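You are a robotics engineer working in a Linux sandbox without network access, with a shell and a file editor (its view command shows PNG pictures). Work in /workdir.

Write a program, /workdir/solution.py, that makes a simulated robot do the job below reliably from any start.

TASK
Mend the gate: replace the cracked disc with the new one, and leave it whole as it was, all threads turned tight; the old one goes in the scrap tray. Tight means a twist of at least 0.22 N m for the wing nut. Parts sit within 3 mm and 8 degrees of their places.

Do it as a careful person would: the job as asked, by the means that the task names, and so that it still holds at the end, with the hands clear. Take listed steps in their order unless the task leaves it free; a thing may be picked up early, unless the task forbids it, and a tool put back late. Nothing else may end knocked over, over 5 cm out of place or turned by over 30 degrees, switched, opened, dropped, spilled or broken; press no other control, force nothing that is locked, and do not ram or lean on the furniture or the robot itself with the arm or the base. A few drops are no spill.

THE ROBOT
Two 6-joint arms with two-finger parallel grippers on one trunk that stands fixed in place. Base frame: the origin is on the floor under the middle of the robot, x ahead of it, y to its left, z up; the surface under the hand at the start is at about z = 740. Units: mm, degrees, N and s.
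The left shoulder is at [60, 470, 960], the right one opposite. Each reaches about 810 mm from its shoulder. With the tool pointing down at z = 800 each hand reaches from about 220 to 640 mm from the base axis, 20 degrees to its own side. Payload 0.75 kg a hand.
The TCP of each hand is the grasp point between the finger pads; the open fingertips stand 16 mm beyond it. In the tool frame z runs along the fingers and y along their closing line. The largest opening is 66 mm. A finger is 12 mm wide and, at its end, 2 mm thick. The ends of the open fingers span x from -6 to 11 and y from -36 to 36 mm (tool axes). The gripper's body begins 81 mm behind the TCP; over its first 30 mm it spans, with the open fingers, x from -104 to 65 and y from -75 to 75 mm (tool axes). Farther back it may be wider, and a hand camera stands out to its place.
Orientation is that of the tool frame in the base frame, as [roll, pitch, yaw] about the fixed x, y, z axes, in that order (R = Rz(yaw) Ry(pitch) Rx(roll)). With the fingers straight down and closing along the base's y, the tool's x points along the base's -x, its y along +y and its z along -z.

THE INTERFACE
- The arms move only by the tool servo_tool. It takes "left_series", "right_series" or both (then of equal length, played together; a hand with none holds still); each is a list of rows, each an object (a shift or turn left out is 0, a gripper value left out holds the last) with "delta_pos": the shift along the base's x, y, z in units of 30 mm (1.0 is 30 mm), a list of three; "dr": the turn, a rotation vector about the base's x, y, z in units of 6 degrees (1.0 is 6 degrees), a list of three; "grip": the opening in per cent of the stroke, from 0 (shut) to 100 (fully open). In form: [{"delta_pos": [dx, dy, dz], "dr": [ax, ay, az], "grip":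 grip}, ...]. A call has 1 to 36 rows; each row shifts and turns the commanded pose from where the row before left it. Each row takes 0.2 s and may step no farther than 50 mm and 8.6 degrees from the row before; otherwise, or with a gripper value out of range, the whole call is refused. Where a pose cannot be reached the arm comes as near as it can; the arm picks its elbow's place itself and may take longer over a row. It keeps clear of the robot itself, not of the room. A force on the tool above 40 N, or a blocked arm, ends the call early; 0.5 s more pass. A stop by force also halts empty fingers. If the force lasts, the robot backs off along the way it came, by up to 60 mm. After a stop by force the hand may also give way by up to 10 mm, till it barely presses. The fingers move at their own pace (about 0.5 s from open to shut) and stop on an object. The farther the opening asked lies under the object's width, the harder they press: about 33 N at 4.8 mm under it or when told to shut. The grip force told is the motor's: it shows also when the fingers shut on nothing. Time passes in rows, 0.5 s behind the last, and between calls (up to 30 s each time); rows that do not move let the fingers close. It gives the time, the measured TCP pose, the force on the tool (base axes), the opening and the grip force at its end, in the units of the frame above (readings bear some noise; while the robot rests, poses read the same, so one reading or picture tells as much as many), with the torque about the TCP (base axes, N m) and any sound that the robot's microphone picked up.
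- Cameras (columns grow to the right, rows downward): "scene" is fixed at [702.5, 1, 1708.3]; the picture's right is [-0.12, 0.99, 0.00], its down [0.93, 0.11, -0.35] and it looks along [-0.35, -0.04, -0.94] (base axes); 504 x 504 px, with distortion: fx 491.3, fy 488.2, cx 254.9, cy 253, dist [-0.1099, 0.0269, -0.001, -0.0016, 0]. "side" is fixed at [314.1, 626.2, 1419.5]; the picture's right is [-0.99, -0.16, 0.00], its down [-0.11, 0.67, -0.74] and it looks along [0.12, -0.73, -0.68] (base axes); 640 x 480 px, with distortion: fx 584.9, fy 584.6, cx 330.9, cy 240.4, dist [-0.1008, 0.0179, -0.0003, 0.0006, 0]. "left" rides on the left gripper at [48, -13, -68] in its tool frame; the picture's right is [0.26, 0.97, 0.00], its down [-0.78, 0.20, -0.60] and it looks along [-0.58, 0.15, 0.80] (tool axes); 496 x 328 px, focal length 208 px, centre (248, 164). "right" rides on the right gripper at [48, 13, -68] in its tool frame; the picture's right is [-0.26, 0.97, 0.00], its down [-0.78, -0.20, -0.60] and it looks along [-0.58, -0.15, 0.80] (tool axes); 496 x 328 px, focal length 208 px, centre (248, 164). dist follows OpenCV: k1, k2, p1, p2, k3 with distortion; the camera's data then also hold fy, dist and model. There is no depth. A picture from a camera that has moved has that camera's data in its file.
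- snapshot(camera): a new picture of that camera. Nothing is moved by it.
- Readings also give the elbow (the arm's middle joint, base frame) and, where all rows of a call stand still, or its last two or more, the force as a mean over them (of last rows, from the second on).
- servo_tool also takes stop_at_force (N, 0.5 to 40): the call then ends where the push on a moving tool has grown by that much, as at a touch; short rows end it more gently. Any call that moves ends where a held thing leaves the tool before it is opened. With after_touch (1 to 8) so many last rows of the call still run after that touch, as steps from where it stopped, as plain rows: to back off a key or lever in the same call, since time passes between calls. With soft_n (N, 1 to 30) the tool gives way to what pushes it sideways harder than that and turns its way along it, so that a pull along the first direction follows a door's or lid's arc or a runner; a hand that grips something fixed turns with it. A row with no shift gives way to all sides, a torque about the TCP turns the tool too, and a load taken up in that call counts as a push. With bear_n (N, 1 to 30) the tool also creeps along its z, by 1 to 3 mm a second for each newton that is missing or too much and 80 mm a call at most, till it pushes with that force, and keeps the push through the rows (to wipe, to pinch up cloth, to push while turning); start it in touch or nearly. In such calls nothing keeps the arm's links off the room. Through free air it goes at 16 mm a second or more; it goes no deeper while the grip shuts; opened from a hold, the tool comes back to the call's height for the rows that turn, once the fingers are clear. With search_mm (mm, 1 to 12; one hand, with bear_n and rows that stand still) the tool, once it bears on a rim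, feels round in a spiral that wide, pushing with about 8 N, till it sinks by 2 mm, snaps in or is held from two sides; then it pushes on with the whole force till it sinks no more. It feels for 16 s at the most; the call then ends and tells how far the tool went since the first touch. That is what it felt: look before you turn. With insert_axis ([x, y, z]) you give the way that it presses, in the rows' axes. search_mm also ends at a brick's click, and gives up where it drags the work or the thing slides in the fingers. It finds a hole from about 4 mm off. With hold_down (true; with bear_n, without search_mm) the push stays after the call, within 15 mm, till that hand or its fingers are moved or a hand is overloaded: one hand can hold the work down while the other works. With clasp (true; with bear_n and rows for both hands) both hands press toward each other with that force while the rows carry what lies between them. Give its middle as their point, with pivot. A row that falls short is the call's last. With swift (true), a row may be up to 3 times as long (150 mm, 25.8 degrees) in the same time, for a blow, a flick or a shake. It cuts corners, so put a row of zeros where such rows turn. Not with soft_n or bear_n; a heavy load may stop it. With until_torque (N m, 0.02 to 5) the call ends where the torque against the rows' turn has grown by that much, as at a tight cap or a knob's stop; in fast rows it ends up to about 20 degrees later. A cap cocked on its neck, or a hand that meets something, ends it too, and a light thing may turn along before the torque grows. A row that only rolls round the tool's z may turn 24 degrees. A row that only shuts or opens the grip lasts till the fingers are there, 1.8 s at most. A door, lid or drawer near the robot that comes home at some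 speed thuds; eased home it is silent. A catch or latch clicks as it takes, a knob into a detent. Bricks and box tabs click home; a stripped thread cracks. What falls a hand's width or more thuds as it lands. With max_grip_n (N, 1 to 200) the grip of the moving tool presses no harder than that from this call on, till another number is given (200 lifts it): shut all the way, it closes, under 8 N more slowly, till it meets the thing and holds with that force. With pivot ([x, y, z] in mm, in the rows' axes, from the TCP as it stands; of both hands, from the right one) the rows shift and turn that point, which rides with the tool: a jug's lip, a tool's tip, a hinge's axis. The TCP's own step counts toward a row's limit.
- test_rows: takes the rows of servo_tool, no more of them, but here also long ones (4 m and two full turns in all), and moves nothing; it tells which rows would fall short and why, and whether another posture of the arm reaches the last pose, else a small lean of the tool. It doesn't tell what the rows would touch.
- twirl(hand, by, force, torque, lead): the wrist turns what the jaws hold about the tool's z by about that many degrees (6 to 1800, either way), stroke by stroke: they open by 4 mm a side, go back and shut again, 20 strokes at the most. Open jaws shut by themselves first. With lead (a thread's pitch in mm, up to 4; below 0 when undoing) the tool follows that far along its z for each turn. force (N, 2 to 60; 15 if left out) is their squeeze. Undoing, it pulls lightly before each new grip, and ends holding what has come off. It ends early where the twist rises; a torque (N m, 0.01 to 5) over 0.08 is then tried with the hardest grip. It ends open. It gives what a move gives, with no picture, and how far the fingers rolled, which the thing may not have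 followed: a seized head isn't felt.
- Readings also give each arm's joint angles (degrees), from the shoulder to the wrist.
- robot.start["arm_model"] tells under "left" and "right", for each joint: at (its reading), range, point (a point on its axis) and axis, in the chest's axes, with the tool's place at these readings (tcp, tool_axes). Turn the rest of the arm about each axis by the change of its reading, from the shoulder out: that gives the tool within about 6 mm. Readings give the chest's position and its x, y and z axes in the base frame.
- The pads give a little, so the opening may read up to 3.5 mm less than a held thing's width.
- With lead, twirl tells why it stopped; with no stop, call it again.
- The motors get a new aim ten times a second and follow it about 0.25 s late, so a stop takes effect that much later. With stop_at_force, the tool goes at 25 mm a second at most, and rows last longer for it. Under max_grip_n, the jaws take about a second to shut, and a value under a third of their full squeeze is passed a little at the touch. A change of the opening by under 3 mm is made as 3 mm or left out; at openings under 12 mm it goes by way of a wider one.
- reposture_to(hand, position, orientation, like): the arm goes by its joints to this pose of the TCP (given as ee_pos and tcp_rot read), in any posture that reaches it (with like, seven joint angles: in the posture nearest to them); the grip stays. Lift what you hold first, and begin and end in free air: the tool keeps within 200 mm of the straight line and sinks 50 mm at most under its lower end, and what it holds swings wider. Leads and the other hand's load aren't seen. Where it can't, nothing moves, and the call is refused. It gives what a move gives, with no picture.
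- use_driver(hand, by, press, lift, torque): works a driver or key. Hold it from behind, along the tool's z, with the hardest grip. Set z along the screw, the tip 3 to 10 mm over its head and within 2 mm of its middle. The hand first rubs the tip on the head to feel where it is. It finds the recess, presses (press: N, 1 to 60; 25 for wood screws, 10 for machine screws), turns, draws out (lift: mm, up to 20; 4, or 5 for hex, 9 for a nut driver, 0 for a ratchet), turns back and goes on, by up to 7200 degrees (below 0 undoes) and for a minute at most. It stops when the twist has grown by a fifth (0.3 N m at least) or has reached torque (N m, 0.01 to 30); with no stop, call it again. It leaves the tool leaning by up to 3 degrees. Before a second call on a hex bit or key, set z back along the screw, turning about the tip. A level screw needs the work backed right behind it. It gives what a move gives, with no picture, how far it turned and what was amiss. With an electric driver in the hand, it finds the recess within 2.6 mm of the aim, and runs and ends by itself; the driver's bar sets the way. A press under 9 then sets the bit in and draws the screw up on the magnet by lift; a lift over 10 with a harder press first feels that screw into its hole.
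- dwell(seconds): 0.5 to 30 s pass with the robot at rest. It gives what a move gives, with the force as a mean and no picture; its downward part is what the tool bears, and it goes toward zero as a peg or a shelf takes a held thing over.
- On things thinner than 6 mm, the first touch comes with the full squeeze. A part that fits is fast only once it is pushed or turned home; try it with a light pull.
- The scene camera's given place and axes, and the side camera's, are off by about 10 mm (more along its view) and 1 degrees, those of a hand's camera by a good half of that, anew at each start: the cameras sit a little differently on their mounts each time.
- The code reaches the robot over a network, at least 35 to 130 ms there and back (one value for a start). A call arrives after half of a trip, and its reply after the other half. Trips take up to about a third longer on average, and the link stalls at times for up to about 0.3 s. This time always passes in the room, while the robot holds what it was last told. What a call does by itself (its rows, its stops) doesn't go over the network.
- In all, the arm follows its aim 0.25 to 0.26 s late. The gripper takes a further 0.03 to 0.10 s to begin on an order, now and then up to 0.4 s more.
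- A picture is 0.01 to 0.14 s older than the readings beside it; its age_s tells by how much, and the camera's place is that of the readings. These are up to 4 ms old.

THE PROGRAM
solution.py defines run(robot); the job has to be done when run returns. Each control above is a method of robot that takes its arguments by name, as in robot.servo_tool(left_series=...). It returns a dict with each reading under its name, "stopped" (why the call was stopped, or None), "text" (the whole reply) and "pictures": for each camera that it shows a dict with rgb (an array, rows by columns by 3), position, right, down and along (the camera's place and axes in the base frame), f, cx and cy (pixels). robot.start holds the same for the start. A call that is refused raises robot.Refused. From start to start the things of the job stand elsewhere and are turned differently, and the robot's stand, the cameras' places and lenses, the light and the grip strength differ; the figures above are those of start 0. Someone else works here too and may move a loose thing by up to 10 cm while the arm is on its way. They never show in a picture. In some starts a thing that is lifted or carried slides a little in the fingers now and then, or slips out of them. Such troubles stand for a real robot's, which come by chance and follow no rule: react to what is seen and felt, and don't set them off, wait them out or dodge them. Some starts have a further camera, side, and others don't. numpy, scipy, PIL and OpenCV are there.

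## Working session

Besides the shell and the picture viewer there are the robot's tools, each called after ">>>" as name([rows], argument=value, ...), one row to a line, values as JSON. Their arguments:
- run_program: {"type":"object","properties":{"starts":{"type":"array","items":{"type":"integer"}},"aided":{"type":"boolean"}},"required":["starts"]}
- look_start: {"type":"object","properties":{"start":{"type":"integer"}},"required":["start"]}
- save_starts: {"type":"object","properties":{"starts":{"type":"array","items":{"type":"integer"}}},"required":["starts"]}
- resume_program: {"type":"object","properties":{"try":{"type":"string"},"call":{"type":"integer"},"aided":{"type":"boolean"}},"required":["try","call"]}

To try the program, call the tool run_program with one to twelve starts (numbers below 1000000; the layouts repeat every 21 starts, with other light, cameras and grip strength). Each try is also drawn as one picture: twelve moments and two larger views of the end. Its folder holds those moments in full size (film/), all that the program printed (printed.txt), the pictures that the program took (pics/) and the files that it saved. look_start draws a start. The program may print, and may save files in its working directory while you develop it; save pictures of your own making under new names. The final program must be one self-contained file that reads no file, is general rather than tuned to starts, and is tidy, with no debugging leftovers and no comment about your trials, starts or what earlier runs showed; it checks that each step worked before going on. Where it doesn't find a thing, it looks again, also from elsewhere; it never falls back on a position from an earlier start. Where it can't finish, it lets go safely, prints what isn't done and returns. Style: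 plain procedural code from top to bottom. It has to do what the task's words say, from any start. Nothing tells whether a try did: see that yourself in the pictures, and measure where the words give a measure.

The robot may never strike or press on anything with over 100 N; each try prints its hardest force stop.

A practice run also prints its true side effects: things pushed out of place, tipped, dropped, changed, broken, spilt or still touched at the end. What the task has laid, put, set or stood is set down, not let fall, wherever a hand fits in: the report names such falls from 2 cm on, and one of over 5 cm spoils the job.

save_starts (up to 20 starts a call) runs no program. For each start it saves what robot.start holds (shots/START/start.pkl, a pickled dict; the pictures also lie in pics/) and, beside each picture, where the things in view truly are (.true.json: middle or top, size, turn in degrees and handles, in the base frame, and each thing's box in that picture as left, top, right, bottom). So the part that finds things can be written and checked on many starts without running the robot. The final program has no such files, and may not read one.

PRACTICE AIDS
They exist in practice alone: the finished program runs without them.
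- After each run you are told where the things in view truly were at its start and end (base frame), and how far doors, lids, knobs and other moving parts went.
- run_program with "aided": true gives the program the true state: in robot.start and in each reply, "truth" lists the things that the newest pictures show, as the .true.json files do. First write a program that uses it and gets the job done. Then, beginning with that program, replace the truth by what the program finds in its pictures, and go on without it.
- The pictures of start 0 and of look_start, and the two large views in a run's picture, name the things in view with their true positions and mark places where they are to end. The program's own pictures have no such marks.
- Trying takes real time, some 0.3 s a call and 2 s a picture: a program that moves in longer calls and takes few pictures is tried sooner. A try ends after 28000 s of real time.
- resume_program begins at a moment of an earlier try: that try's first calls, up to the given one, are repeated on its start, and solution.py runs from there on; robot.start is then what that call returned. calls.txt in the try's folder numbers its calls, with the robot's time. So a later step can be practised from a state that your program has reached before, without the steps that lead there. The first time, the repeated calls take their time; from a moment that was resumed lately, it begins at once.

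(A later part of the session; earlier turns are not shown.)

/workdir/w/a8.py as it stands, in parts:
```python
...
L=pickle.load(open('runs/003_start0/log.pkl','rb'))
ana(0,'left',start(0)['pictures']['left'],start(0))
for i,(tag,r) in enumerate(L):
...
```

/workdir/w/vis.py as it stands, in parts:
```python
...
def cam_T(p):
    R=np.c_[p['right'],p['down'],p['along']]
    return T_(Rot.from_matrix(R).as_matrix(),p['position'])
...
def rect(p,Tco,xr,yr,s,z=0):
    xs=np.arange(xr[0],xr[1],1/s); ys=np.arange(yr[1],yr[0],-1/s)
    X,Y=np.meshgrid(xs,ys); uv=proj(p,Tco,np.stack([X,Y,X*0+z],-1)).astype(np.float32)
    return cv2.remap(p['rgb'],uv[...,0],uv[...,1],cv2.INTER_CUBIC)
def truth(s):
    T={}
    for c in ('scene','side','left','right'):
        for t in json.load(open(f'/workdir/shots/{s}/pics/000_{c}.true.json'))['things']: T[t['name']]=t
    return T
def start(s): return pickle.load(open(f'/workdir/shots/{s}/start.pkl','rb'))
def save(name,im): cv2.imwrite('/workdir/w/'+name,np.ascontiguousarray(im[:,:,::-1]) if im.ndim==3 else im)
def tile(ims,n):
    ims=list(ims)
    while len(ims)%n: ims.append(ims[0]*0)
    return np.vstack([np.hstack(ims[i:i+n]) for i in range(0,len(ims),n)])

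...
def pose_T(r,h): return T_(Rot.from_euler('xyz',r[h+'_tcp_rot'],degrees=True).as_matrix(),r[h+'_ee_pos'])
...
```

```bash
cd /workdir; cat > w/l2.py <<'E'
import sys; sys.path.insert(0,'/workdir/w'); from vis import *
for s in range(42):
    try: T=truth(s)
    except: continue
    n=np.array(T['wing nut']['centre'][:2]); d=np.array(T['new disc']['centre'][:2]); t=np.array(T['scrap tray']['centre'][:2])
    L=np.array([60,470]);R=np.array([60,-470])
    f=lambda p:'%4d %4d (L%3d R%3d)'%(*p,np.linalg.norm(p-L),np.linalg.norm(p-R))
    lf=T.get('entrance gate leaflet',{})
    print('%2d'%s,'stud',f(n),'%4d'%T['wing nut']['yaw'],'new',f(d),'%4d'%T['new disc']['yaw'],'tray',f(t),'leaf',lf.get('centre'),lf.get('yaw'))
E
python w/l2.py
```

```text
 0 stud  434   48 (L563 R638)  -95 new  547  228 (L543 R851)  -72 tray  425 -295 (L847 R404) leaf [745.0, -91.0, 873.0] -95.0
 1 stud  363   42 (L524 R594)  -89 new  534   87 (L609 R731)  -24 tray  425 -295 (L847 R404) leaf [747.0, -77.0, 873.0] -79.0
 2 stud  361  -40 (L592 R524) -100 new  471  100 (L553 R702)   -4 tray  375 -345 (L873 R338) leaf [707.0, -145.0, 873.0] -102.0
 3 stud  424   45 (L559 R630)  -78 new  525  226 (L525 R837) -111 tray  425 -295 (L847 R404) leaf None None
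 4 stud  429   68 (L545 R652)  -93 new  599  155 (L624 R825)   89 tray  475 -245 (L826 R472) leaf None None
 5 stud  423   82 (L531 R660)  -78 new  397  283 (L385 R824)  106 tray  425 -295 (L847 R404) leaf None None
 6 stud  481  110 (L553 R716) -104 new  499  268 (L483 R858)  -44 tray  425 -295 (L847 R404) leaf None None
 7 stud  454  -31 (L637 R589)  -89 new  504  154 (L544 R765)   70 tray  475 -345 (L914 R433) leaf None None
 8 stud  351    3 (L550 R555) -100 new  535   66 (L623 R716)   -5 tray  375 -395 (L920 R323) leaf None None
 9 stud  481  -77 (L690 R575)  -88 new  533  102 (L599 R742)  146 tray  525 -395 (L982 R471) leaf [762.0, -168.0, 873.0] -78.0
10 stud  380   18 (L553 R583)  -81 new  429  149 (L489 R720) -103 tray  375 -345 (L873 R338) leaf [733.0, -7.0, 873.0] -99.0
11 stud  379  -37 (L599 R537)  -95 new  571   71 (L648 R744)   44 tray  425 -345 (L893 R385) leaf [798.0, -190.0, 873.0] -82.0
12 stud  418  140 (L486 R707)  -95 new  509  262 (L494 R858)   -4 tray  425 -195 (L758 R457) leaf None None
13 stud  475  103 (L553 R707)  -81 new  514  288 (L489 R883) -102 tray  425 -245 (L802 R428) leaf None None
14 stud  367   86 (L491 R635)  -96 new  399  227 (L417 R775)  -51 tray  375 -345 (L873 R338) leaf [720.0, -76.0, 873.0] -92.0
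15 stud  412   31 (L562 R612)  -84 new  570  177 (L588 R823)  108 tray  425 -295 (L847 R404) leaf [802.0, -88.0, 873.0] -96.0
16 stud  485  -60 (L679 R590)  -98 new  460  132 (L523 R722)   32 tray  475 -395 (L959 R421) leaf None None
17 stud  401   37 (L551 R611)  -70 new  671  187 (L673 R897)  -59 tray  425 -295 (L847 R404) leaf None None
18 stud  415   57 (L544 R635)  -95 new  411  173 (L459 R732)  -98 tray  425 -245 (L802 R428) leaf [771.0, 75.0, 873.0] -106.0
19 stud  421  114 (L507 R686)  -58 new  535  285 (L509 R891)  -12 tray  425 -195 (L758 R457) leaf None None
20 stud  389  -71 (L633 R517)  -81 new  382  111 (L482 R664)  -80 tray  375 -395 (L920 R323) leaf [695.0, -51.0, 873.0] -106.0
21 stud  434   48 (L563 R638)  -95 new  547  228 (L543 R851)  -72 tray  425 -295 (L847 R404) leaf None None
22 stud  363   42 (L524 R594)  -89 new  534   87 (L609 R731)  -24 tray  425 -295 (L847 R404) leaf [747.0, -77.0, 873.0] -79.0
23 stud  361  -40 (L592 R524) -100 new  471  100 (L553 R702)   -4 tray  375 -345 (L873 R338) leaf [707.0, -145.0, 873.0] -102.0
24 stud  424   45 (L559 R630)  -78 new  525  226 (L525 R837) -111 tray  425 -295 (L847 R404) leaf None None
25 stud  429   68 (L545 R652)  -93 new  599  155 (L624 R825)   89 tray  475 -245 (L826 R472) leaf None None
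26 stud  423   82 (L531 R660)  -78 new  397  283 (L385 R824)  106 tray  425 -295 (L847 R404) leaf [726.0, -154.0, 873.0] -103.0
27 stud  481  110 (L553 R716) -104 new  499  268 (L483 R858)  -44 tray  425 -295 (L847 R404) leaf [780.0, 14.0, 873.0] -90.0
28 stud  454  -31 (L637 R589)  -89 new  504  154 (L544 R765)   70 tray  475 -345 (L914 R433) leaf None None
29 stud  351    3 (L550 R555) -100 new  535   66 (L623 R716)   -5 tray  375 -395 (L920 R323) leaf [744.0, -170.0, 873.0] -94.0
30 stud  481  -77 (L690 R575)  -88 new  533  102 (L599 R742)  146 tray  525 -395 (L982 R471) leaf [762.0, -168.0, 873.0] -78.0
31 stud  380   18 (L553 R583)  -81 new  429  149 (L489 R720) -103 tray  375 -345 (L873 R338) leaf None None
32 stud  379  -37 (L599 R537)  -95 new  571   71 (L648 R744)   44 tray  425 -345 (L893 R385) leaf None None
33 stud  418  140 (L486 R707)  -95 new  509  262 (L494 R858)   -4 tray  425 -195 (L758 R457) leaf None None
34 stud  475  103 (L553 R707)  -81 new  514  288 (L489 R883) -102 tray  425 -245 (L802 R428) leaf None None
35 stud  367   86 (L491 R635)  -96 new  399  227 (L417 R775)  -51 tray  375 -345 (L873 R338) leaf [720.0, -76.0, 873.0] -92.0
36 stud  412   31 (L562 R612)  -84 new  570  177 (L588 R823)  108 tray  425 -295 (L847 R404) leaf None None
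37 stud  485  -60 (L679 R590)  -98 new  460  132 (L523 R722)   32 tray  475 -395 (L959 R421) leaf None None
38 stud  401   37 (L551 R611)  -70 new  671  187 (L673 R897)  -59 tray  425 -295 (L847 R404) leaf None None
39 stud  415   57 (L544 R635)  -95 new  411  173 (L459 R732)  -98 tray  425 -245 (L802 R428) leaf None None
```

```bash
cd /workdir; cat > w/l3.py <<'E'
import sys; sys.path.insert(0,'/workdir/w'); from vis import *
ims=[]
for s in range(21):
    d=start(s); 
    acc=[]
    for c in ('scene','side'):
        p=d['pictures'].get(c)
        if p is None: continue
        acc.append(rect(p,np.linalg.inv(cam_T(p)),(150,850),(-500,500),.36,740))
    im=acc[-1]; im=np.ascontiguousarray(np.rot90(im)); cv2.putText(im,str(s),(5,20),0,.7,(255,255,0),2)
    ims.append(im)
save('m.png',tile(ims,5))
E
python w/l3.py
```

```text
(no output)
```

View /workdir/w/m.png

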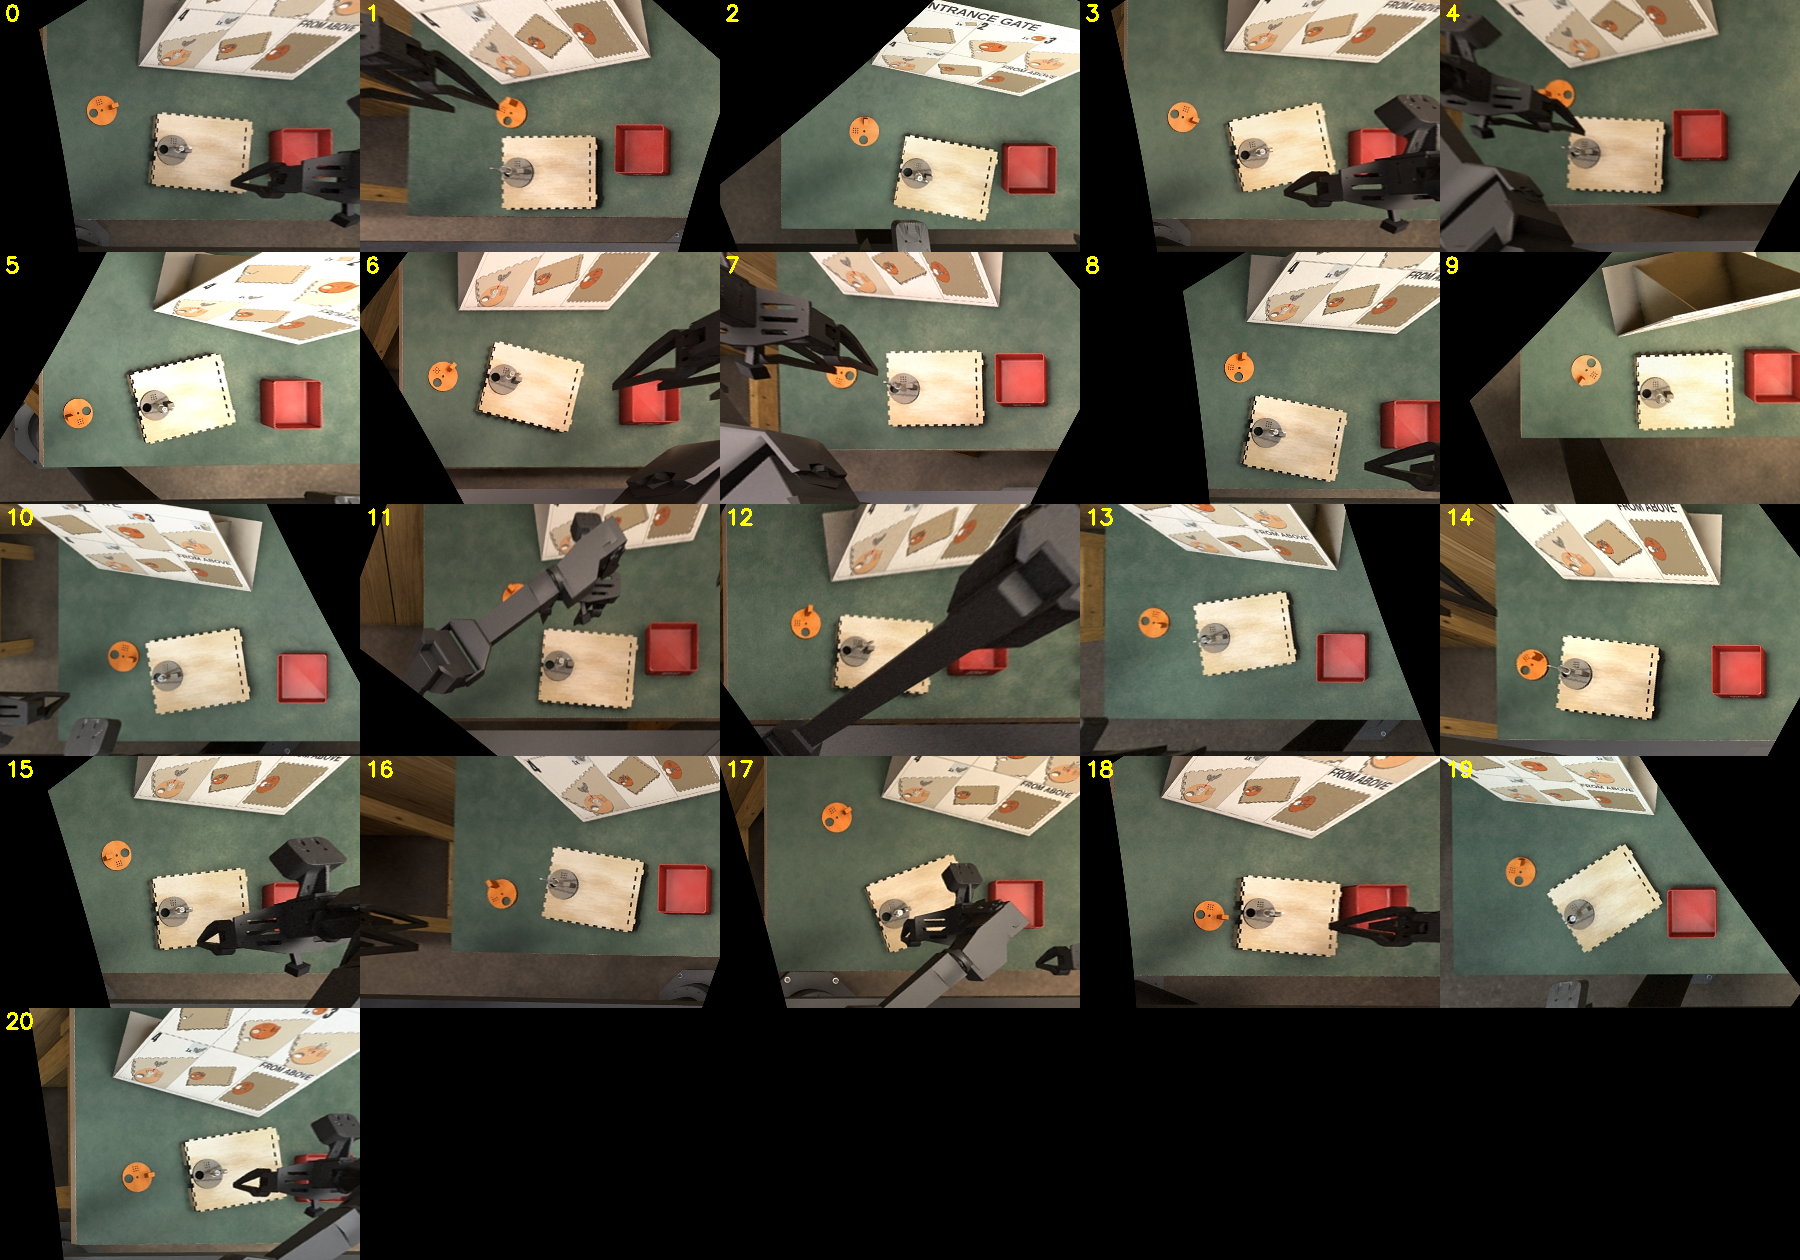

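```bash
cd /workdir; cat > w/b1.py <<'E'
import sys; sys.path.insert(0,'/workdir/w'); from vis import *; from kin import *
np.set_printoptions(precision=2,suppress=True,linewidth=200,sign=' ',floatmode='fixed')
for s in (1,10):
    L=pickle.load(open(f'runs/004_start{s}/log.pkl','rb')); M=start(s)['arm_model']['left']; pq=None
    for tag,h,c,r in L:
        if tag=='snap' or h!='left': continue
        Tr=pose_T(r,h); q=ik(M,Tr[:3,3],Tr[:3,:3],r[h+'_joint angles']); qc=ik(M,c[0],c[1].as_matrix(),q)
        if pq is not None: print(s,'%5s %5.1f'%(tag,r['time_s']),'dcmd',(qc-pc)[IDX],'dq',(q-pq)[IDX],'e',(qc-q)[IDX])
        pq,pc=q,qc
E
python w/b1.py
```

```text
1    go   5.2 dcmd [-0.00  2.17  2.71  0.00 -4.87 -0.00] dq [ 0.23  2.43  1.31 -0.09 -4.24 -0.11] e [ 0.33  0.75 -0.19 -0.72 -0.36  0.06]
1    go   6.4 dcmd [ 0.00 -0.00  0.00  0.00 -0.00  0.00] dq [ 0.01  0.01  0.15  0.00 -0.15  0.01] e [ 0.32  0.75 -0.34 -0.72 -0.21  0.05]
1    go   7.7 dcmd [-0.00 -0.00  0.00 -0.00 -0.00  0.00] dq [-0.00  0.04  0.10  0.00 -0.04 -0.20] e [ 0.32  0.71 -0.44 -0.72 -0.17  0.26]
1    go   9.1 dcmd [-0.00  0.00 -0.00  0.00  0.00 -0.00] dq [ 0.01  0.01  0.20  0.21 -0.11  0.06] e [ 0.31  0.70 -0.64 -0.93 -0.06  0.20]
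1    go  10.5 dcmd [-0.00 -0.00 -0.00 -0.00  0.00 -0.00] dq [ 0.03  0.07  0.28 -0.10 -0.34 -0.25] e [ 0.28  0.62 -0.91 -0.83  0.28  0.45]
1    go  11.9 dcmd [ 0.00 -0.00  0.00 -0.00 -0.00 -0.00] dq [-0.04  0.13 -0.39 -0.01  0.76 -0.03] e [ 0.32  0.49 -0.52 -0.82 -0.48  0.48]
1    go  13.3 dcmd [ 0.00  0.00 -0.00 -0.00  0.00  0.00] dq [ 0.02 -0.06  0.11  0.11 -0.15  0.09] e [ 0.30  0.55 -0.63 -0.93 -0.32  0.39]
1    go  14.7 dcmd [-0.00 -0.00  0.00 -0.00 -0.00 -0.00] dq [-0.01  0.08 -0.13 -0.10  0.05 -0.08] e [ 0.31  0.47 -0.50 -0.82 -0.38  0.47]
1    go  16.3 dcmd [ 0.00 -0.00  0.00  0.00 -0.00  0.00] dq [ 0.02 -0.02  0.10 -0.10 -0.18  0.15] e [ 0.29  0.50 -0.60 -0.72 -0.19  0.32]
1   new  17.1 dcmd [-0.03 -0.18 -1.26 -0.00  1.45 -0.03] dq [ 0.02  0.15 -1.10 -0.01  1.35  0.03] e [ 0.24  0.16 -0.77 -0.72 -0.10  0.25]
1   fix  17.8 dcmd [ 0.16  0.38 -1.18 -0.50  0.31  0.17] dq [-0.02 -0.09 -0.71 -0.20  0.10  0.03] e [ 0.42  0.63 -1.23 -1.02  0.11  0.39]
1   fix  18.6 dcmd [ 0.20  0.26 -0.06 -0.36 -0.19  0.18] dq [ 0.06  0.53 -0.75 -0.10  0.22 -0.01] e [ 0.56  0.36 -0.55 -1.28 -0.30  0.58]
1   fix  19.3 dcmd [ 0.15 -0.28  0.69 -0.29 -0.41  0.19] dq [ 0.33  0.00  0.21 -0.62 -0.51 -0.02] e [ 0.38  0.07 -0.06 -0.95 -0.19  0.79]
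1   fix  20.1 dcmd [-0.12 -0.37  0.65  0.14 -0.07  0.16] dq [ 0.01 -0.05  0.53  0.20 -0.18  0.36] e [ 0.25 -0.24  0.06 -1.01 -0.08  0.59]
1   fix  20.8 dcmd [-0.15 -0.23 -0.04  0.00  0.27 -0.12] dq [-0.15  0.04  0.01  0.00  0.25 -0.05] e [ 0.24 -0.51  0.00 -1.01 -0.06  0.52]
1   fix  21.6 dcmd [-0.01 -0.18 -0.23  0.00  0.20 -0.05] dq [-0.01 -0.02  0.14 -0.10  0.08  0.02] e [ 0.24 -0.66 -0.37 -0.91  0.06  0.45]
1   fix  22.3 dcmd [ 0.01 -0.08 -0.50  0.07  0.24 -0.04] dq [ 0.01 -0.04  0.08  0.00  0.06  0.01] e [ 0.25 -0.71 -0.95 -0.84  0.23  0.40]
1   new  23.0 dcmd [-0.07  1.34 -0.67  0.94  0.16 -0.30] dq [-0.01  0.22 -0.99  0.72  0.57 -0.17] e [ 0.19  0.42 -0.63 -0.62 -0.19  0.27]
1   fix  23.8 dcmd [ 0.12  0.54 -0.87 -0.43  0.05  0.18] dq [-0.02  0.20 -0.33 -0.10 -0.17  0.01] e [ 0.32  0.76 -1.17 -0.95  0.04  0.45]
1   fix  24.5 dcmd [ 0.15  0.25 -0.37 -0.36  0.05  0.19] dq [ 0.01  0.38 -0.54 -0.00  0.06  0.01] e [ 0.47  0.63 -1.00 -1.31  0.03  0.63]
1   fix  25.3 dcmd [ 0.14 -0.17  0.25 -0.36 -0.07  0.19] dq [ 0.15  0.02  0.01 -0.62 -0.14  0.29] e [ 0.46  0.44 -0.76 -1.05  0.09  0.53]
1   fix  26.0 dcmd [ 0.06 -0.22  0.29  0.07  0.00  0.00] dq [ 0.03 -0.01  0.04 -0.00 -0.03  0.03] e [ 0.48  0.23 -0.52 -0.98  0.12  0.50]
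1   fix  26.8 dcmd [ 0.02 -0.21  0.25  0.07  0.03 -0.03] dq [ 0.05  0.01  0.25  0.00  0.04  0.05] e [ 0.46  0.00 -0.52 -0.91  0.12  0.42]
1   fix  27.8 dcmd [-0.03 -0.13 -0.19  0.07  0.17 -0.08] dq [ 0.02 -0.00  0.11 -0.00  0.20 -0.18] e [ 0.41 -0.12 -0.82 -0.83  0.09  0.52]
1   fix  28.5 dcmd [-0.05 -0.02 -0.48  0.07  0.16  0.04] dq [ 0.02  0.02 -0.12  0.10 -0.10 -0.21] e [ 0.34 -0.16 -1.18 -0.87  0.35  0.76]
1   new  29.3 dcmd [-1.88 -1.07  4.16  0.87 -2.40 -1.96] dq [-1.70 -0.07  3.44  0.69 -2.15 -1.38] e [ 0.16 -1.16 -0.46 -0.69  0.11  0.19]
1   fix  30.0 dcmd [ 0.09 -0.63 -1.45 -0.48  1.02  0.09] dq [-0.08  0.10 -0.73  0.08  0.84 -0.49] e [ 0.33 -1.90 -1.18 -1.25  0.29  0.77]
1   fix  30.8 dcmd [ 0.17 -0.62 -0.92 -0.56  0.34  0.45] dq [ 0.04 -0.27 -1.27 -0.69  0.62  0.21] e [ 0.46 -2.25 -0.82 -1.12  0.01  1.01]
1   fix  31.5 dcmd [ 0.21 -0.75  1.08 -0.08 -0.88  0.41] dq [ 0.12 -0.66  0.18  0.03 -0.62  0.61] e [ 0.55 -2.34  0.08 -1.23 -0.25  0.81]
1   fix  32.2 dcmd [ 0.07 -0.47  1.59 -0.08 -0.91 -0.07] dq [ 0.10 -0.71  1.88 -0.21 -1.28  0.15] e [ 0.52 -2.10 -0.22 -1.10  0.11  0.59]
1   fix  33.0 dcmd [-0.00  0.25 -0.28  0.08  0.31 -0.20] dq [ 0.11 -0.03  0.00 -0.21  0.32 -0.13] e [ 0.41 -1.82 -0.50 -0.81  0.10  0.52]
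1   fix  33.8 dcmd [-0.09  0.37 -0.44  0.22  0.15 -0.11] dq [ 0.03 -0.01 -0.12  0.00  0.13 -0.07] e [ 0.28 -1.44 -0.83 -0.59  0.12  0.47]
1   fix  34.5 dcmd [-0.12  0.37 -0.32  0.22  0.02 -0.07] dq [ 0.01 -0.00 -0.23  0.42  0.14 -0.20] e [ 0.15 -1.06 -0.91 -0.79 -0.01  0.61]
1   new  35.4 dcmd [ 2.15  1.28  0.40  0.68  0.50  1.97] dq [ 1.85 -0.19  0.55  0.83 -0.17  1.73] e [ 0.45  0.40 -1.06 -0.93  0.66  0.85]
1   fix  36.2 dcmd [ 0.35  0.42 -1.09 -0.65  0.69  0.61] dq [ 0.38  0.12 -0.75 -0.62  0.83  0.45] e [ 0.43  0.70 -1.40 -0.96  0.51  1.01]
1   fix  36.9 dcmd [ 0.04  0.35 -0.43 -0.22 -0.05  0.26] dq [ 0.04  0.40 -0.75 -0.10  0.35  0.67] e [ 0.43  0.65 -1.08 -1.08  0.12  0.61]
1   fix  37.6 dcmd [ 0.01 -0.07  0.35 -0.15 -0.42 -0.19] dq [-0.00  0.13 -0.15 -0.10  0.02 -0.18] e [ 0.44  0.45 -0.58 -1.13 -0.33  0.60]
1   fix  38.4 dcmd [ 0.03 -0.19  0.49 -0.08 -0.44 -0.05] dq [ 0.02  0.08 -0.12 -0.00  0.04 -0.08] e [ 0.45  0.18  0.04 -1.20 -0.80  0.63]
1   fix  39.1 dcmd [ 0.01 -0.27  0.61 -0.08 -0.47  0.00] dq [-0.02 -0.06  0.61 -0.22 -1.04  0.14] e [ 0.48 -0.04  0.03 -1.06 -0.23  0.49]
1   fix  40.0 dcmd [ 0.05 -0.35  0.26  0.08  0.30 -0.08] dq [ 0.16 -0.05  0.92 -0.19 -0.17  0.02] e [ 0.36 -0.34 -0.63 -0.79  0.24  0.39]
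1   fix  40.7 dcmd [-0.10 -0.08 -1.08  0.21  0.88 -0.13] dq [ 0.01  0.14 -0.66  0.01  0.92 -0.09] e [ 0.25 -0.56 -1.05 -0.59  0.20  0.35]
1 still  42.5 dcmd [ 0.00  0.00 -0.00  0.00  0.00 -0.00] dq [ 0.01 -0.05 -0.01 -0.00 -0.04  0.01] e [ 0.24 -0.52 -1.04 -0.59  0.24  0.35]
1 still  44.2 dcmd [-0.00 -0.00  0.00 -0.00 -0.00  0.00] dq [-0.00 -0.08  0.09 -0.00 -0.11 -0.00] e [ 0.25 -0.44 -1.13 -0.58  0.35  0.35]
1 still  46.0 dcmd [ 0.00  0.00 -0.00 -0.00  0.00 -0.00] dq [ 0.01  0.06 -0.18  0.00  0.12  0.01] e [ 0.24 -0.50 -0.96 -0.58  0.24  0.34]
1    go  47.3 dcmd [-1.54 -2.88 -6.78  0.88 10.27 -1.57] dq [-1.48 -1.39 -7.31  1.08 10.70 -1.60] e [ 0.18 -1.99 -0.42 -0.79 -0.19  0.37]
1    go  50.6 dcmd [-31.76 -53.41  72.08   0.02 -18.68  27.39] dq [-31.21 -54.18  70.45  -0.28 -18.44  27.54] e [-0.37 -1.22  1.20 -0.49 -0.43  0.22]
10    go   5.7 dcmd [ 0.00  2.16  2.71 -0.00 -4.87  0.00] dq [ 0.04  1.96  2.01  0.02 -4.47 -0.23] e [ 0.50  1.00 -0.31 -0.83 -0.29  0.47]
10    go   6.9 dcmd [ 0.00  0.00 -0.00 -0.00  0.00 -0.00] dq [ 0.02  0.05  0.06  0.00 -0.11  0.02] e [ 0.47  0.95 -0.37 -0.83 -0.18  0.45]
10    go   8.5 dcmd [-0.00 -0.00  0.00  0.00 -0.00  0.00] dq [-0.00  0.06  0.23  0.00 -0.18 -0.00] e [ 0.47  0.89 -0.60 -0.83  0.00  0.46]
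10    go  10.0 dcmd [-0.00  0.00 -0.00 -0.00  0.00 -0.00] dq [ 0.00  0.04  0.14  0.00 -0.07 -0.30] e [ 0.47  0.85 -0.74 -0.83  0.08  0.75]
10    go  11.4 dcmd [ 0.00  0.00 -0.00  0.00  0.00  0.00] dq [-0.03 -0.01  0.09  0.10 -0.07 -0.06] e [ 0.50  0.87 -0.83 -0.93  0.15  0.82]
10    go  13.0 dcmd [ 0.00 -0.00  0.00 -0.00 -0.00 -0.00] dq [ 0.01 -0.01  0.04 -0.00  0.07  0.01] e [ 0.49  0.88 -0.87 -0.93  0.08  0.80]
10    go  14.5 dcmd [ 0.00  0.00 -0.00  0.00  0.00  0.00] dq [ 0.04  0.17 -0.36 -0.00  0.48  0.05] e [ 0.46  0.70 -0.51 -0.93 -0.40  0.76]
10    go  16.1 dcmd [-0.00 -0.00  0.00  0.00 -0.00 -0.00] dq [ 0.01 -0.01  0.07 -0.10 -0.15  0.04] e [ 0.44  0.72 -0.58 -0.83 -0.25  0.72]
10    go  17.9 dcmd [ 0.00  0.00  0.00 -0.00 -0.00  0.00] dq [-0.00  0.07 -0.12 -0.00  0.25  0.00] e [ 0.44  0.64 -0.46 -0.82 -0.50  0.72]
10   new  18.9 dcmd [-0.03 -0.18 -1.27  0.00  1.45 -0.03] dq [-0.03  0.01 -1.21 -0.01  1.41 -0.01] e [ 0.44  0.46 -0.51 -0.82 -0.46  0.69]
10   fix  19.8 dcmd [ 0.35  0.62 -0.81 -0.58 -0.15  0.53] dq [ 0.27  0.55 -0.93 -0.31  0.07  0.14] e [ 0.53  0.52 -0.39 -1.09 -0.68  1.09]
10   fix  20.6 dcmd [ 0.12 -0.03  0.30 -0.36 -0.40  0.40] dq [ 0.16  0.06 -0.07 -0.41 -0.49  0.75] e [ 0.49  0.43 -0.03 -1.04 -0.59  0.74]
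10   fix  21.4 dcmd [ 0.01 -0.24  0.66 -0.07 -0.21 -0.14] dq [-0.03  0.01  0.61  0.00 -0.62 -0.04] e [ 0.53  0.18  0.03 -1.12 -0.18  0.64]
10   fix  22.2 dcmd [ 0.04 -0.26  0.06 -0.07  0.40 -0.11] dq [ 0.05 -0.02  0.69 -0.10 -0.17 -0.13] e [ 0.52 -0.05 -0.60 -1.08  0.39  0.65]
10   fix  23.1 dcmd [ 0.00 -0.07 -0.95  0.00  0.88 -0.04] dq [ 0.06 -0.05 -0.36 -0.00  1.01 -0.04] e [ 0.47 -0.08 -1.19 -1.08  0.26  0.65]
10   fix  23.9 dcmd [-0.06  0.16 -0.93 -0.00  0.21 -0.01] dq [ 0.03  0.09 -1.26 -0.31  0.57  0.10] e [ 0.37 -0.01 -0.86 -0.77 -0.10  0.54]
10   fix  24.7 dcmd [-0.06 -0.14  0.73  0.21 -0.72 -0.04] dq [ 0.01  0.01  0.10  0.20 -0.71 -0.04] e [ 0.31 -0.16 -0.23 -0.77 -0.11  0.53]
10   new  25.6 dcmd [-0.22  0.79 -0.38  0.87  0.49 -0.40] dq [-0.08 -0.05  0.12  0.72  0.03 -0.15] e [ 0.17  0.68 -0.73 -0.62  0.35  0.28]
10   fix  26.4 dcmd [ 0.11  0.60 -0.58 -0.43  0.19  0.18] dq [-0.08  0.60 -0.41 -0.10  0.51 -0.15] e [ 0.35  0.69 -0.90 -0.94  0.03  0.61]
10   fix  27.2 dcmd [ 0.19  0.21 -0.57 -0.36  0.08  0.32] dq [ 0.10  0.25 -0.65 -0.41  0.19  0.09] e [ 0.45  0.65 -0.82 -0.89 -0.09  0.83]
10   fix  28.1 dcmd [ 0.14 -0.11  0.21 -0.07 -0.24  0.27] dq [ 0.14 -0.07  0.18 -0.10 -0.31  0.17] e [ 0.44  0.61 -0.79 -0.86 -0.02  0.94]
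10   fix  28.9 dcmd [ 0.00 -0.10  0.15 -0.00 -0.05  0.12] dq [ 0.06  0.00  0.02 -0.10 -0.02  0.58] e [ 0.38  0.51 -0.66 -0.76 -0.05  0.48]
10   fix  29.7 dcmd [-0.04 -0.10  0.14  0.07 -0.04 -0.29] dq [ 0.02  0.01  0.09 -0.00 -0.21  0.02] e [ 0.32  0.39 -0.61 -0.69  0.12  0.17]
10   fix  30.7 dcmd [-0.06 -0.15  0.10  0.07  0.11 -0.31] dq [-0.12  0.04  0.08  0.41  0.08 -0.71] e [ 0.38  0.21 -0.59 -1.03  0.14  0.57]
10   fix  31.6 dcmd [ 0.01 -0.12 -0.10 -0.22  0.16  0.18] dq [-0.02  0.07  0.00 -0.10  0.03  0.01] e [ 0.41  0.02 -0.69 -1.14  0.27  0.74]
10   new  32.4 dcmd [-1.82 -1.20  3.54  0.93 -2.14 -1.94] dq [-1.52 -0.10  2.71  0.38 -1.40 -1.52] e [ 0.11 -1.08  0.14 -0.58 -0.47  0.32]
10   fix  33.3 dcmd [ 0.05 -0.63 -0.70 -0.41  0.35  0.19] dq [-0.14 -0.04  0.14  0.21 -0.29 -0.10] e [ 0.30 -1.67 -0.70 -1.21  0.16  0.62]
10   fix  34.1 dcmd [ 0.17 -0.58 -0.84 -0.56  0.58  0.26] dq [ 0.01 -0.00 -1.17 -0.72  1.05  0.09] e [ 0.47 -2.25 -0.38 -1.04 -0.31  0.78]
10   fix  35.0 dcmd [ 0.24 -0.67  0.48 -0.07 -0.58  0.31] dq [ 0.22 -1.02  0.23 -0.06 -0.91  0.23] e [ 0.48 -1.90 -0.13 -1.06  0.02  0.86]
10   fix  35.8 dcmd [ 0.02 -0.23  1.33 -0.01 -0.68  0.09] dq [-0.02 -0.18  1.14 -0.02 -0.26 -0.01] e [ 0.53 -1.95  0.06 -1.06 -0.40  0.96]
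10   fix  36.6 dcmd [ 0.04  0.19 -0.24 -0.00 -0.02  0.09] dq [ 0.01 -0.03  0.02  0.00  0.01  0.01] e [ 0.56 -1.73 -0.19 -1.06 -0.43  1.04]
10   fix  37.5 dcmd [ 0.03  0.22 -0.26 -0.00 -0.03  0.08] dq [ 0.00 -0.09  0.12  0.00 -0.13  0.00] e [ 0.59 -1.42 -0.57 -1.06 -0.33  1.11]
10   fix  38.5 dcmd [ 0.03  0.28 -0.32 -0.00  0.04  0.07] dq [ 0.12 -0.11 -0.32 -0.10  0.03  0.55] e [ 0.49 -1.02 -0.57 -0.97 -0.32  0.64]
10   new  39.6 dcmd [ 1.88  1.09  0.46  1.07  0.77  1.37] dq [ 1.89 -0.01  0.41  0.72  0.19  1.61] e [ 0.48  0.08 -0.53 -0.62  0.26  0.41]
10   fix  40.5 dcmd [ 0.41  0.14 -0.65 -0.44  0.38  0.36] dq [ 0.37  0.08 -0.38  0.01  0.79  0.08] e [ 0.52  0.13 -0.80 -1.07 -0.16  0.68]
10   fix  41.3 dcmd [ 0.04  0.19 -0.53 -0.45 -0.14  0.20] dq [ 0.08  0.02 -0.12 -0.32 -0.39  0.06] e [ 0.48  0.31 -1.20 -1.20  0.10  0.82]
10   fix  42.4 dcmd [-0.01  0.03 -0.14 -0.22 -0.02  0.16] dq [ 0.04 -0.06 -0.46 -0.32  0.02  0.12] e [ 0.43  0.40 -0.89 -1.10  0.05  0.86]
10   fix  43.2 dcmd [-0.02 -0.06  0.60  0.00 -0.33  0.10] dq [ 0.00  0.06 -0.18 -0.32 -0.08  0.38] e [ 0.41  0.29 -0.12 -0.78 -0.20  0.58]
10   fix  44.0 dcmd [ 0.01 -0.16  0.86  0.23 -0.36 -0.13] dq [ 0.00  0.00  1.00  0.01 -0.50  0.00] e [ 0.42  0.12 -0.25 -0.57 -0.06  0.45]
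10   fix  44.9 dcmd [ 0.01 -0.03 -0.40  0.22  0.42 -0.15] dq [-0.02 -0.01  0.04  0.42  0.26 -0.03] e [ 0.45  0.10 -0.69 -0.77  0.10  0.33]
10   fix  45.7 dcmd [-0.01  0.07 -0.60 -0.08  0.33 -0.16] dq [ 0.03 -0.03 -0.59 -0.00  0.62 -0.36] e [ 0.40  0.20 -0.70 -0.84 -0.19  0.53]
10 still  47.5 dcmd [ 0.00  0.00 -0.00 -0.00  0.00  0.00] dq [-0.01  0.08 -0.30 -0.00  0.22 -0.01] e [ 0.40  0.11 -0.40 -0.84 -0.41  0.54]
10 still  49.4 dcmd [-0.00  0.00  0.00 -0.00 -0.00 -0.00] dq [-0.04 -0.04  0.03  0.10 -0.09 -0.07] e [ 0.45  0.15 -0.43 -0.94 -0.31  0.60]
10 still  51.2 dcmd [ 0.00  0.00 -0.00  0.00  0.00 -0.00] dq [ 0.00  0.05 -0.13 -0.00  0.08  0.00] e [ 0.44  0.10 -0.30 -0.94 -0.40  0.60]
10    go  52.5 dcmd [-1.58 -3.21 -6.93  0.73 10.55 -1.53] dq [-1.50 -0.54 -7.68  0.67 10.73 -1.50] e [ 0.36 -2.57  0.44 -0.88 -0.58  0.57]
10    go  55.9 dcmd [-30.63 -53.40  72.10   0.02 -18.70  27.39] dq [-29.86 -55.34  71.62  -0.52 -19.03  27.95] e [-0.41 -0.63  0.92 -0.34 -0.24  0.02]
```

```bash
cd /workdir; head -60 runs/004_start1/printed.txt | cut -c1-170; cat > w/b2.py <<'E'
import sys; sys.path.insert(0,'/workdir/w'); from vis import *; from kin import *
L=pickle.load(open(f'runs/004_start1/log.pkl','rb'))
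for tag,h,c,r in L[:22]:
    if tag!='snap': print(r['left_joint angles'],r['left_ee_pos'],r['left_tcp_rot'])
print(L[3][3]['text']); print(start(1)['arm_model']['left'])
E
python w/b2.py
```

```text
go right 1.9 [0.2 1.4 1.2] [-0.3  0.7 -0.1] [8.1, 5.3, 1.4] [-0.09, 0.18, -0.04] 65.9 None
go left 4.3 [0.1 5.1 1.8] [-0.2  0.8  0.8] [-8.9, 14.9, -1.1] [-0.12, -0.14, -0.01] 65.9 None
go left 5.2 [0.5 0.8 6.4] [-0.5  0.5  0.5] [1.3, -3.0, 2.6] [0.15, 0.16, 0.05] 65.9 None
go left 6.4 [0.3 0.9 5.6] [-0.5  0.5  0.5] [2.2, -1.1, 3.1] [0.16, 0.18, 0.02] 65.9 None
go left 7.7 [0.1 1.3 4.7] [-0.4  0.5  0.3] [1.5, -2.6, 3.1] [0.15, 0.18, 0.02] 52.9 None
go left 9.1 [-0.9  1.4  3.6] [-0.5  0.8  0.4] [-1.8, 3.0, 3.1] [0.05, -0.08, -0.01] 40.0 None
go left 10.5 [-1.   1.7  1.5] [-0.4  0.7  0.1] [3.2, -4.8, 1.8] [0.11, 0.15, 0.0] 30.0 None
go left 11.9 [-1.2  2.8  2.2] [0.  0.9 0.1] [-8.9, 13.7, 1.0] [-0.21, -0.06, 0.01] 20.0 None
go left 13.3 [-1.6  2.4  2.2] [-0.1  1.   0.2] [-5.4, 6.7, 1.5] [0.12, -0.02, 0.03] 13.0 None
go left 14.7 [-1.1  2.4  2.1] [-0.1  0.9  0.1] [-6.1, 10.5, 1.3] [-0.08, 0.01, -0.01] 0.0 None
go left 16.3 [-0.9  2.3  1.8] [-0.1  0.8  0.2] [-0.5, 0.6, 1.4] [0.14, 0.13, -0.03] 65.9 None
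new left 17.1 [-2.   3.  -2.3] [0.2 1.  0.2] [-7.3, 12.8, -0.3] [-0.19, -0.04, -0.02] 65.9 None
     err [ 2.  -3.   2.3]
fix left 17.8 [-1.5  3.8 -0.1] [-0.1  1.1  0.3] [-7.8, 13.9, 0.0] [0.02, 0.02, -0.05] 65.9 None
     err [-0.4 -0.7 -2.2]
fix left 18.6 [-0.5  3.   0.7] [-0.2  1.3  0.3] [-8.6, 15.1, -0.1] [-0.18, -0.07, 0.03] 65.9 None
     err [-1.   0.8 -0.8]
fix left 19.3 [-0.   0.9  0.4] [-0.3  0.9 -0.2] [3.7, -4.3, 2.3] [0.15, 0.17, 0.01] 65.9 None
     err [-0.4  2.1  0.3]
fix left 20.1 [-1.2 -0.  -2.1] [-0.3  1.  -0.1] [3.5, -4.6, 1.2] [-0.08, -0.11, -0.01] 65.9 None
     err [1.2 1.  2.5]
fix left 20.8 [-1.6  0.6 -5. ] [-0.   1.1 -0. ] [2.3, -6.2, 0.1] [-0.12, -0.16, -0.03] 65.9 None
     err [ 0.5 -0.6  2.9]
fix left 21.6 [-2.2  2.2 -8.4] [0.4 1.3 0. ] [0.1, -1.6, -0.4] [-0.16, -0.08, -0.01] 65.9 None
     err [ 0.6 -1.6  3.4]
fix left 22.3 [ -3.    4.3 -11.8] [0.8 1.4 0. ] [-1.4, 0.0, -1.0] [-0.08, -0.08, 0.01] 65.9 None
new left 23.0 [-1.6  2.2  0.9] [0.  0.7 0.1] [-9.0, 14.3, -0.2] [-0.16, -0.11, 0.03] 65.9 None
     err [ 1.6 -2.2 -0.9]
fix left 23.8 [-1.9  3.1  1.5] [-0.1  1.   0.1] [-6.0, 9.8, 0.7] [0.14, 0.15, 0.0] 65.9 None
     err [ 0.3 -1.  -0.6]
fix left 24.5 [-1.5  2.8  1.1] [-0.4  1.3  0.1] [-9.7, 14.9, 0.5] [-0.13, 0.02, 0.03] 65.9 None
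     err [-0.4  0.3  0.4]
fix left 25.3 [-0.3  2.5  0.4] [-0.3  1.   0.2] [-3.4, 6.5, 1.8] [-0.07, 0.01, -0.02] 65.9 None
     err [-1.1  0.3  0.7]
fix left 26.0 [ 0.5  2.  -0.4] [-0.3  0.9  0.2] [1.5, -1.3, 2.0] [-0.01, 0.09, -0.02] 65.9 None
     err [-0.8  0.4  0.8]
fix left 26.8 [ 0.2  2.5 -2.6] [-0.1  1.   0.2] [4.4, -7.2, 1.9] [0.02, 0.07, 0.0] 65.9 None
     err [ 0.3 -0.5  2.2]
fix left 27.8 [-0.9  3.8 -5.4] [0.3 1.1 0.1] [1.4, -2.4, 0.1] [0.19, 0.03, 0.0] 65.9 None
     err [ 1.1 -1.4  2.7]
fix left 28.5 [-2.   4.2 -7.7] [ 0.4  1.2 -0.2] [0.5, -3.1, 1.0] [0.18, 0.02, 0.01] 65.9 None
new left 29.3 [ -3.2   3.6 -13.6] [0.9 1.4 0.2] [7.0, -11.5, -1.5] [0.17, 0.06, 0.01] 65.9 None
     err [ 3.2 -3.6 13.6]
fix left 30.0 [ -5.7   7.1 -24.5] [ 1.7  2.5 -0.1] [-1.4, -0.4, -5.0] [-0.13, -0.04, 0.02] 65.9 None
     err [ 2.5 -3.5 10.9]
fix left 30.8 [ -3.9   7.7 -26.3] [ 2.   2.5 -0.3] [0.5, 0.8, -5.0] [-0.18, -0.06, -0.01] 65.9 None
     err [-1.7 -0.6  1.9]
fix left 31.5 [ -1.8   5.2 -22.7] [1.5 2.3 0. ] [10.5, -16.8, -2.3] [0.13, 0.14, 0.01] 65.9 None
     err [-2.1  2.5 -3.6]
fix left 32.2 [ -1.5   5.1 -21.7] [1.3 2.1 0.2] [9.1, -12.4, -4.4] [-0.02, 0.06, 0.0] 65.9 None
     err [-0.3  0.1 -1. ]
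fix left 33.0 [ -2.1   5.7 -20.4] [1.5 1.8 0.1] [3.1, -5.1, -4.1] [-0.14, -0.16, -0.01] 65.9 None
     err [ 0.6 -0.6 -1.3]
fix left 33.8 [ -2.8   6.  -18.4] [ 1.5  1.6 -0. ] [-2.7, 4.8, -3.9] [-0.16, -0.18, -0.02] 65.9 None
     err [ 0.8 -0.3 -2. ]
fix left 34.5 [ -4.5   5.  -15.2] [ 1.3  1.7 -0.3] [-3.7, 4.9, -1.8] [-0.07, -0.15, 0.02] 65.9 None
new left 35.4 [ 0.2  2.3 -1.4] [-0.5  0.8 -0.1] [2.0, -2.1, 0.9] [-0.1, -0.13, -0.03] 65.9 None
     err [-0.2 -2.3  1.4]
fix left 36.2 [-0.8  3.3 -0.2] [-0.3  0.9 -0.3] [-8.0, 15.4, 0.1] [-0.2, -0.07, 0.01] 65.9 None
     err [ 1.  -1.1 -1.2]
[51.1, 12.5, 0.0, 82.7, 0.0, 85.5, 50.9] [323.4, 143.9, 1012.9] [179.4, -0.4, 179.9]
[58.6, 47.7, 0.0, 53.1, 0.9, 79.5, 0.0] [347.2, -5.7, 861.8] [-179.2, -0.3, 121.6]
[58.8, 50.1, 0.0, 54.4, 0.8, 75.3, -0.1] [347.6, -10.0, 831.4] [-179.3, 0.2, 121.3]
[58.8, 50.2, 0.0, 54.5, 0.7, 75.2, -0.1] [347.4, -9.9, 830.6] [-179.3, 0.2, 121.3]
[58.8, 50.2, 0.0, 54.6, 0.7, 75.1, -0.3] [347.2, -9.5, 829.7] [-179.3, 0.1, 121.1]
[58.8, 50.3, 0.0, 54.6, 1.0, 75.1, -0.3] [346.2, -9.4, 828.6] [-179.1, 0.0, 121.2]
[58.8, 50.3, 0.0, 55.1, 0.8, 74.7, -0.5] [346.1, -9.1, 826.5] [-179.2, 0.0, 120.9]
[58.9, 50.4, 0.0, 54.7, 0.8, 75.4, -0.5] [345.9, -8.0, 827.2] [-179.2, -0.5, 120.9]
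[58.9, 50.5, 0.0, 54.7, 0.9, 75.4, -0.5] [345.5, -8.4, 827.2] [-179.1, -0.4, 121.0]
[58.9, 50.5, 0.0, 54.6, 0.8, 75.4, -0.4] [346.0, -8.4, 827.1] [-179.2, -0.4, 120.9]
[58.9, 50.5, 0.0, 54.7, 0.8, 75.2, -0.4] [346.2, -8.5, 826.8] [-179.3, -0.3, 121.0]
[58.9, 50.6, 0.0, 53.8, 0.8, 76.4, -0.4] [346.2, -8.8, 830.9] [-179.3, -0.7, 121.0]
[58.9, 50.6, 0.0, 52.7, 0.5, 76.7, -0.3] [348.6, -11.1, 835.4] [-179.5, 0.0, 121.0]
[58.9, 51.0, 0.0, 52.3, 0.4, 76.8, -0.3] [349.2, -12.6, 834.0] [-179.6, 0.0, 120.9]
time_s: 6.4
left_ee_pos: [347.4, -9.9, 830.6]
left_tcp_rot: [-179.3, 0.2, 121.3]
left_wrist_force: [2.2, -1.1, 3.1]
left_mean force: [1.61, -2.02, 3.4]
left_ft_torque: [0.16, 0.18, 0.02]
left_finger_gap: 65.9
left_finger_force: 0.0
left_joint angles: [58.8, 50.2, 0.0, 54.5, 0.7, 75.2, -0.1]
left_elbow: [199.2, 240.1, 1106.2]
right_ee_pos: [329.0, -329.7, 950.3]
right_tcp_rot: [-179.7, -0.7, 179.8]
right_wrist_force: [6.1, 4.0, -1.3]
right_mean force: [6.86, 3.9, 0.2]
right_ft_torque: [-0.08, 0.2, -0.04]
right_finger_gap: 65.9
right_finger_force: 0.1
right_joint angles: [27.5, -5.8, 0.0, 118.2, 0.0, 68.4, 27.7]
right_elbow: [85.9, -457.0, 1264.0]
left joints allow a turn about the tool's z of: [170.0, -170.0]
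chest position: [-0.1, -0.1, 960.0]
chest axes: [[1.0, 0.0, 0.0], [0.0, 1.0, 0.0], [0.0, 0.0, 1.0]]
{'at': [51.07, 12.51, 0.0, 82.75, 0.0, 85.44, 50.93], 'range': [[-175.0, 175.0], [-104.0, 70.0], [0.0, 0.0], [2.0, 178.0], [-175.0, 175.0], [-105.0, 126.0], [-175.0, 175.0]], 'point': [[60.0, 470.0, -48.0], [60.0, 470.0, 0.0], [60.0, 470.0, 0.0], [137.3, 374.2, 280.0], [262.5, 219.3, 261.7], [325.1, 141.8, 252.5], [324.3, 142.8, 147.8]], 'axis': [[0.0, 0.0, -1.0], [0.7779, 0.6283, 0.0], [0.0, 0.0, 0.0], [0.7779, 0.6283, 0.0], [-0.6257, 0.7747, 0.0917], [0.7779, 0.6283, 0.0], [0.0076, -0.0095, 0.9999]], 'slides': [False, False, False, False, False, False, False], 'tcp': [323.6, 143.7, 52.8], 'tool_axes': [[-1.0, 0.0017, 0.0069], [0.0018, 1.0, 0.0095], [-0.0068, 0.0095, -0.9999]]}
```

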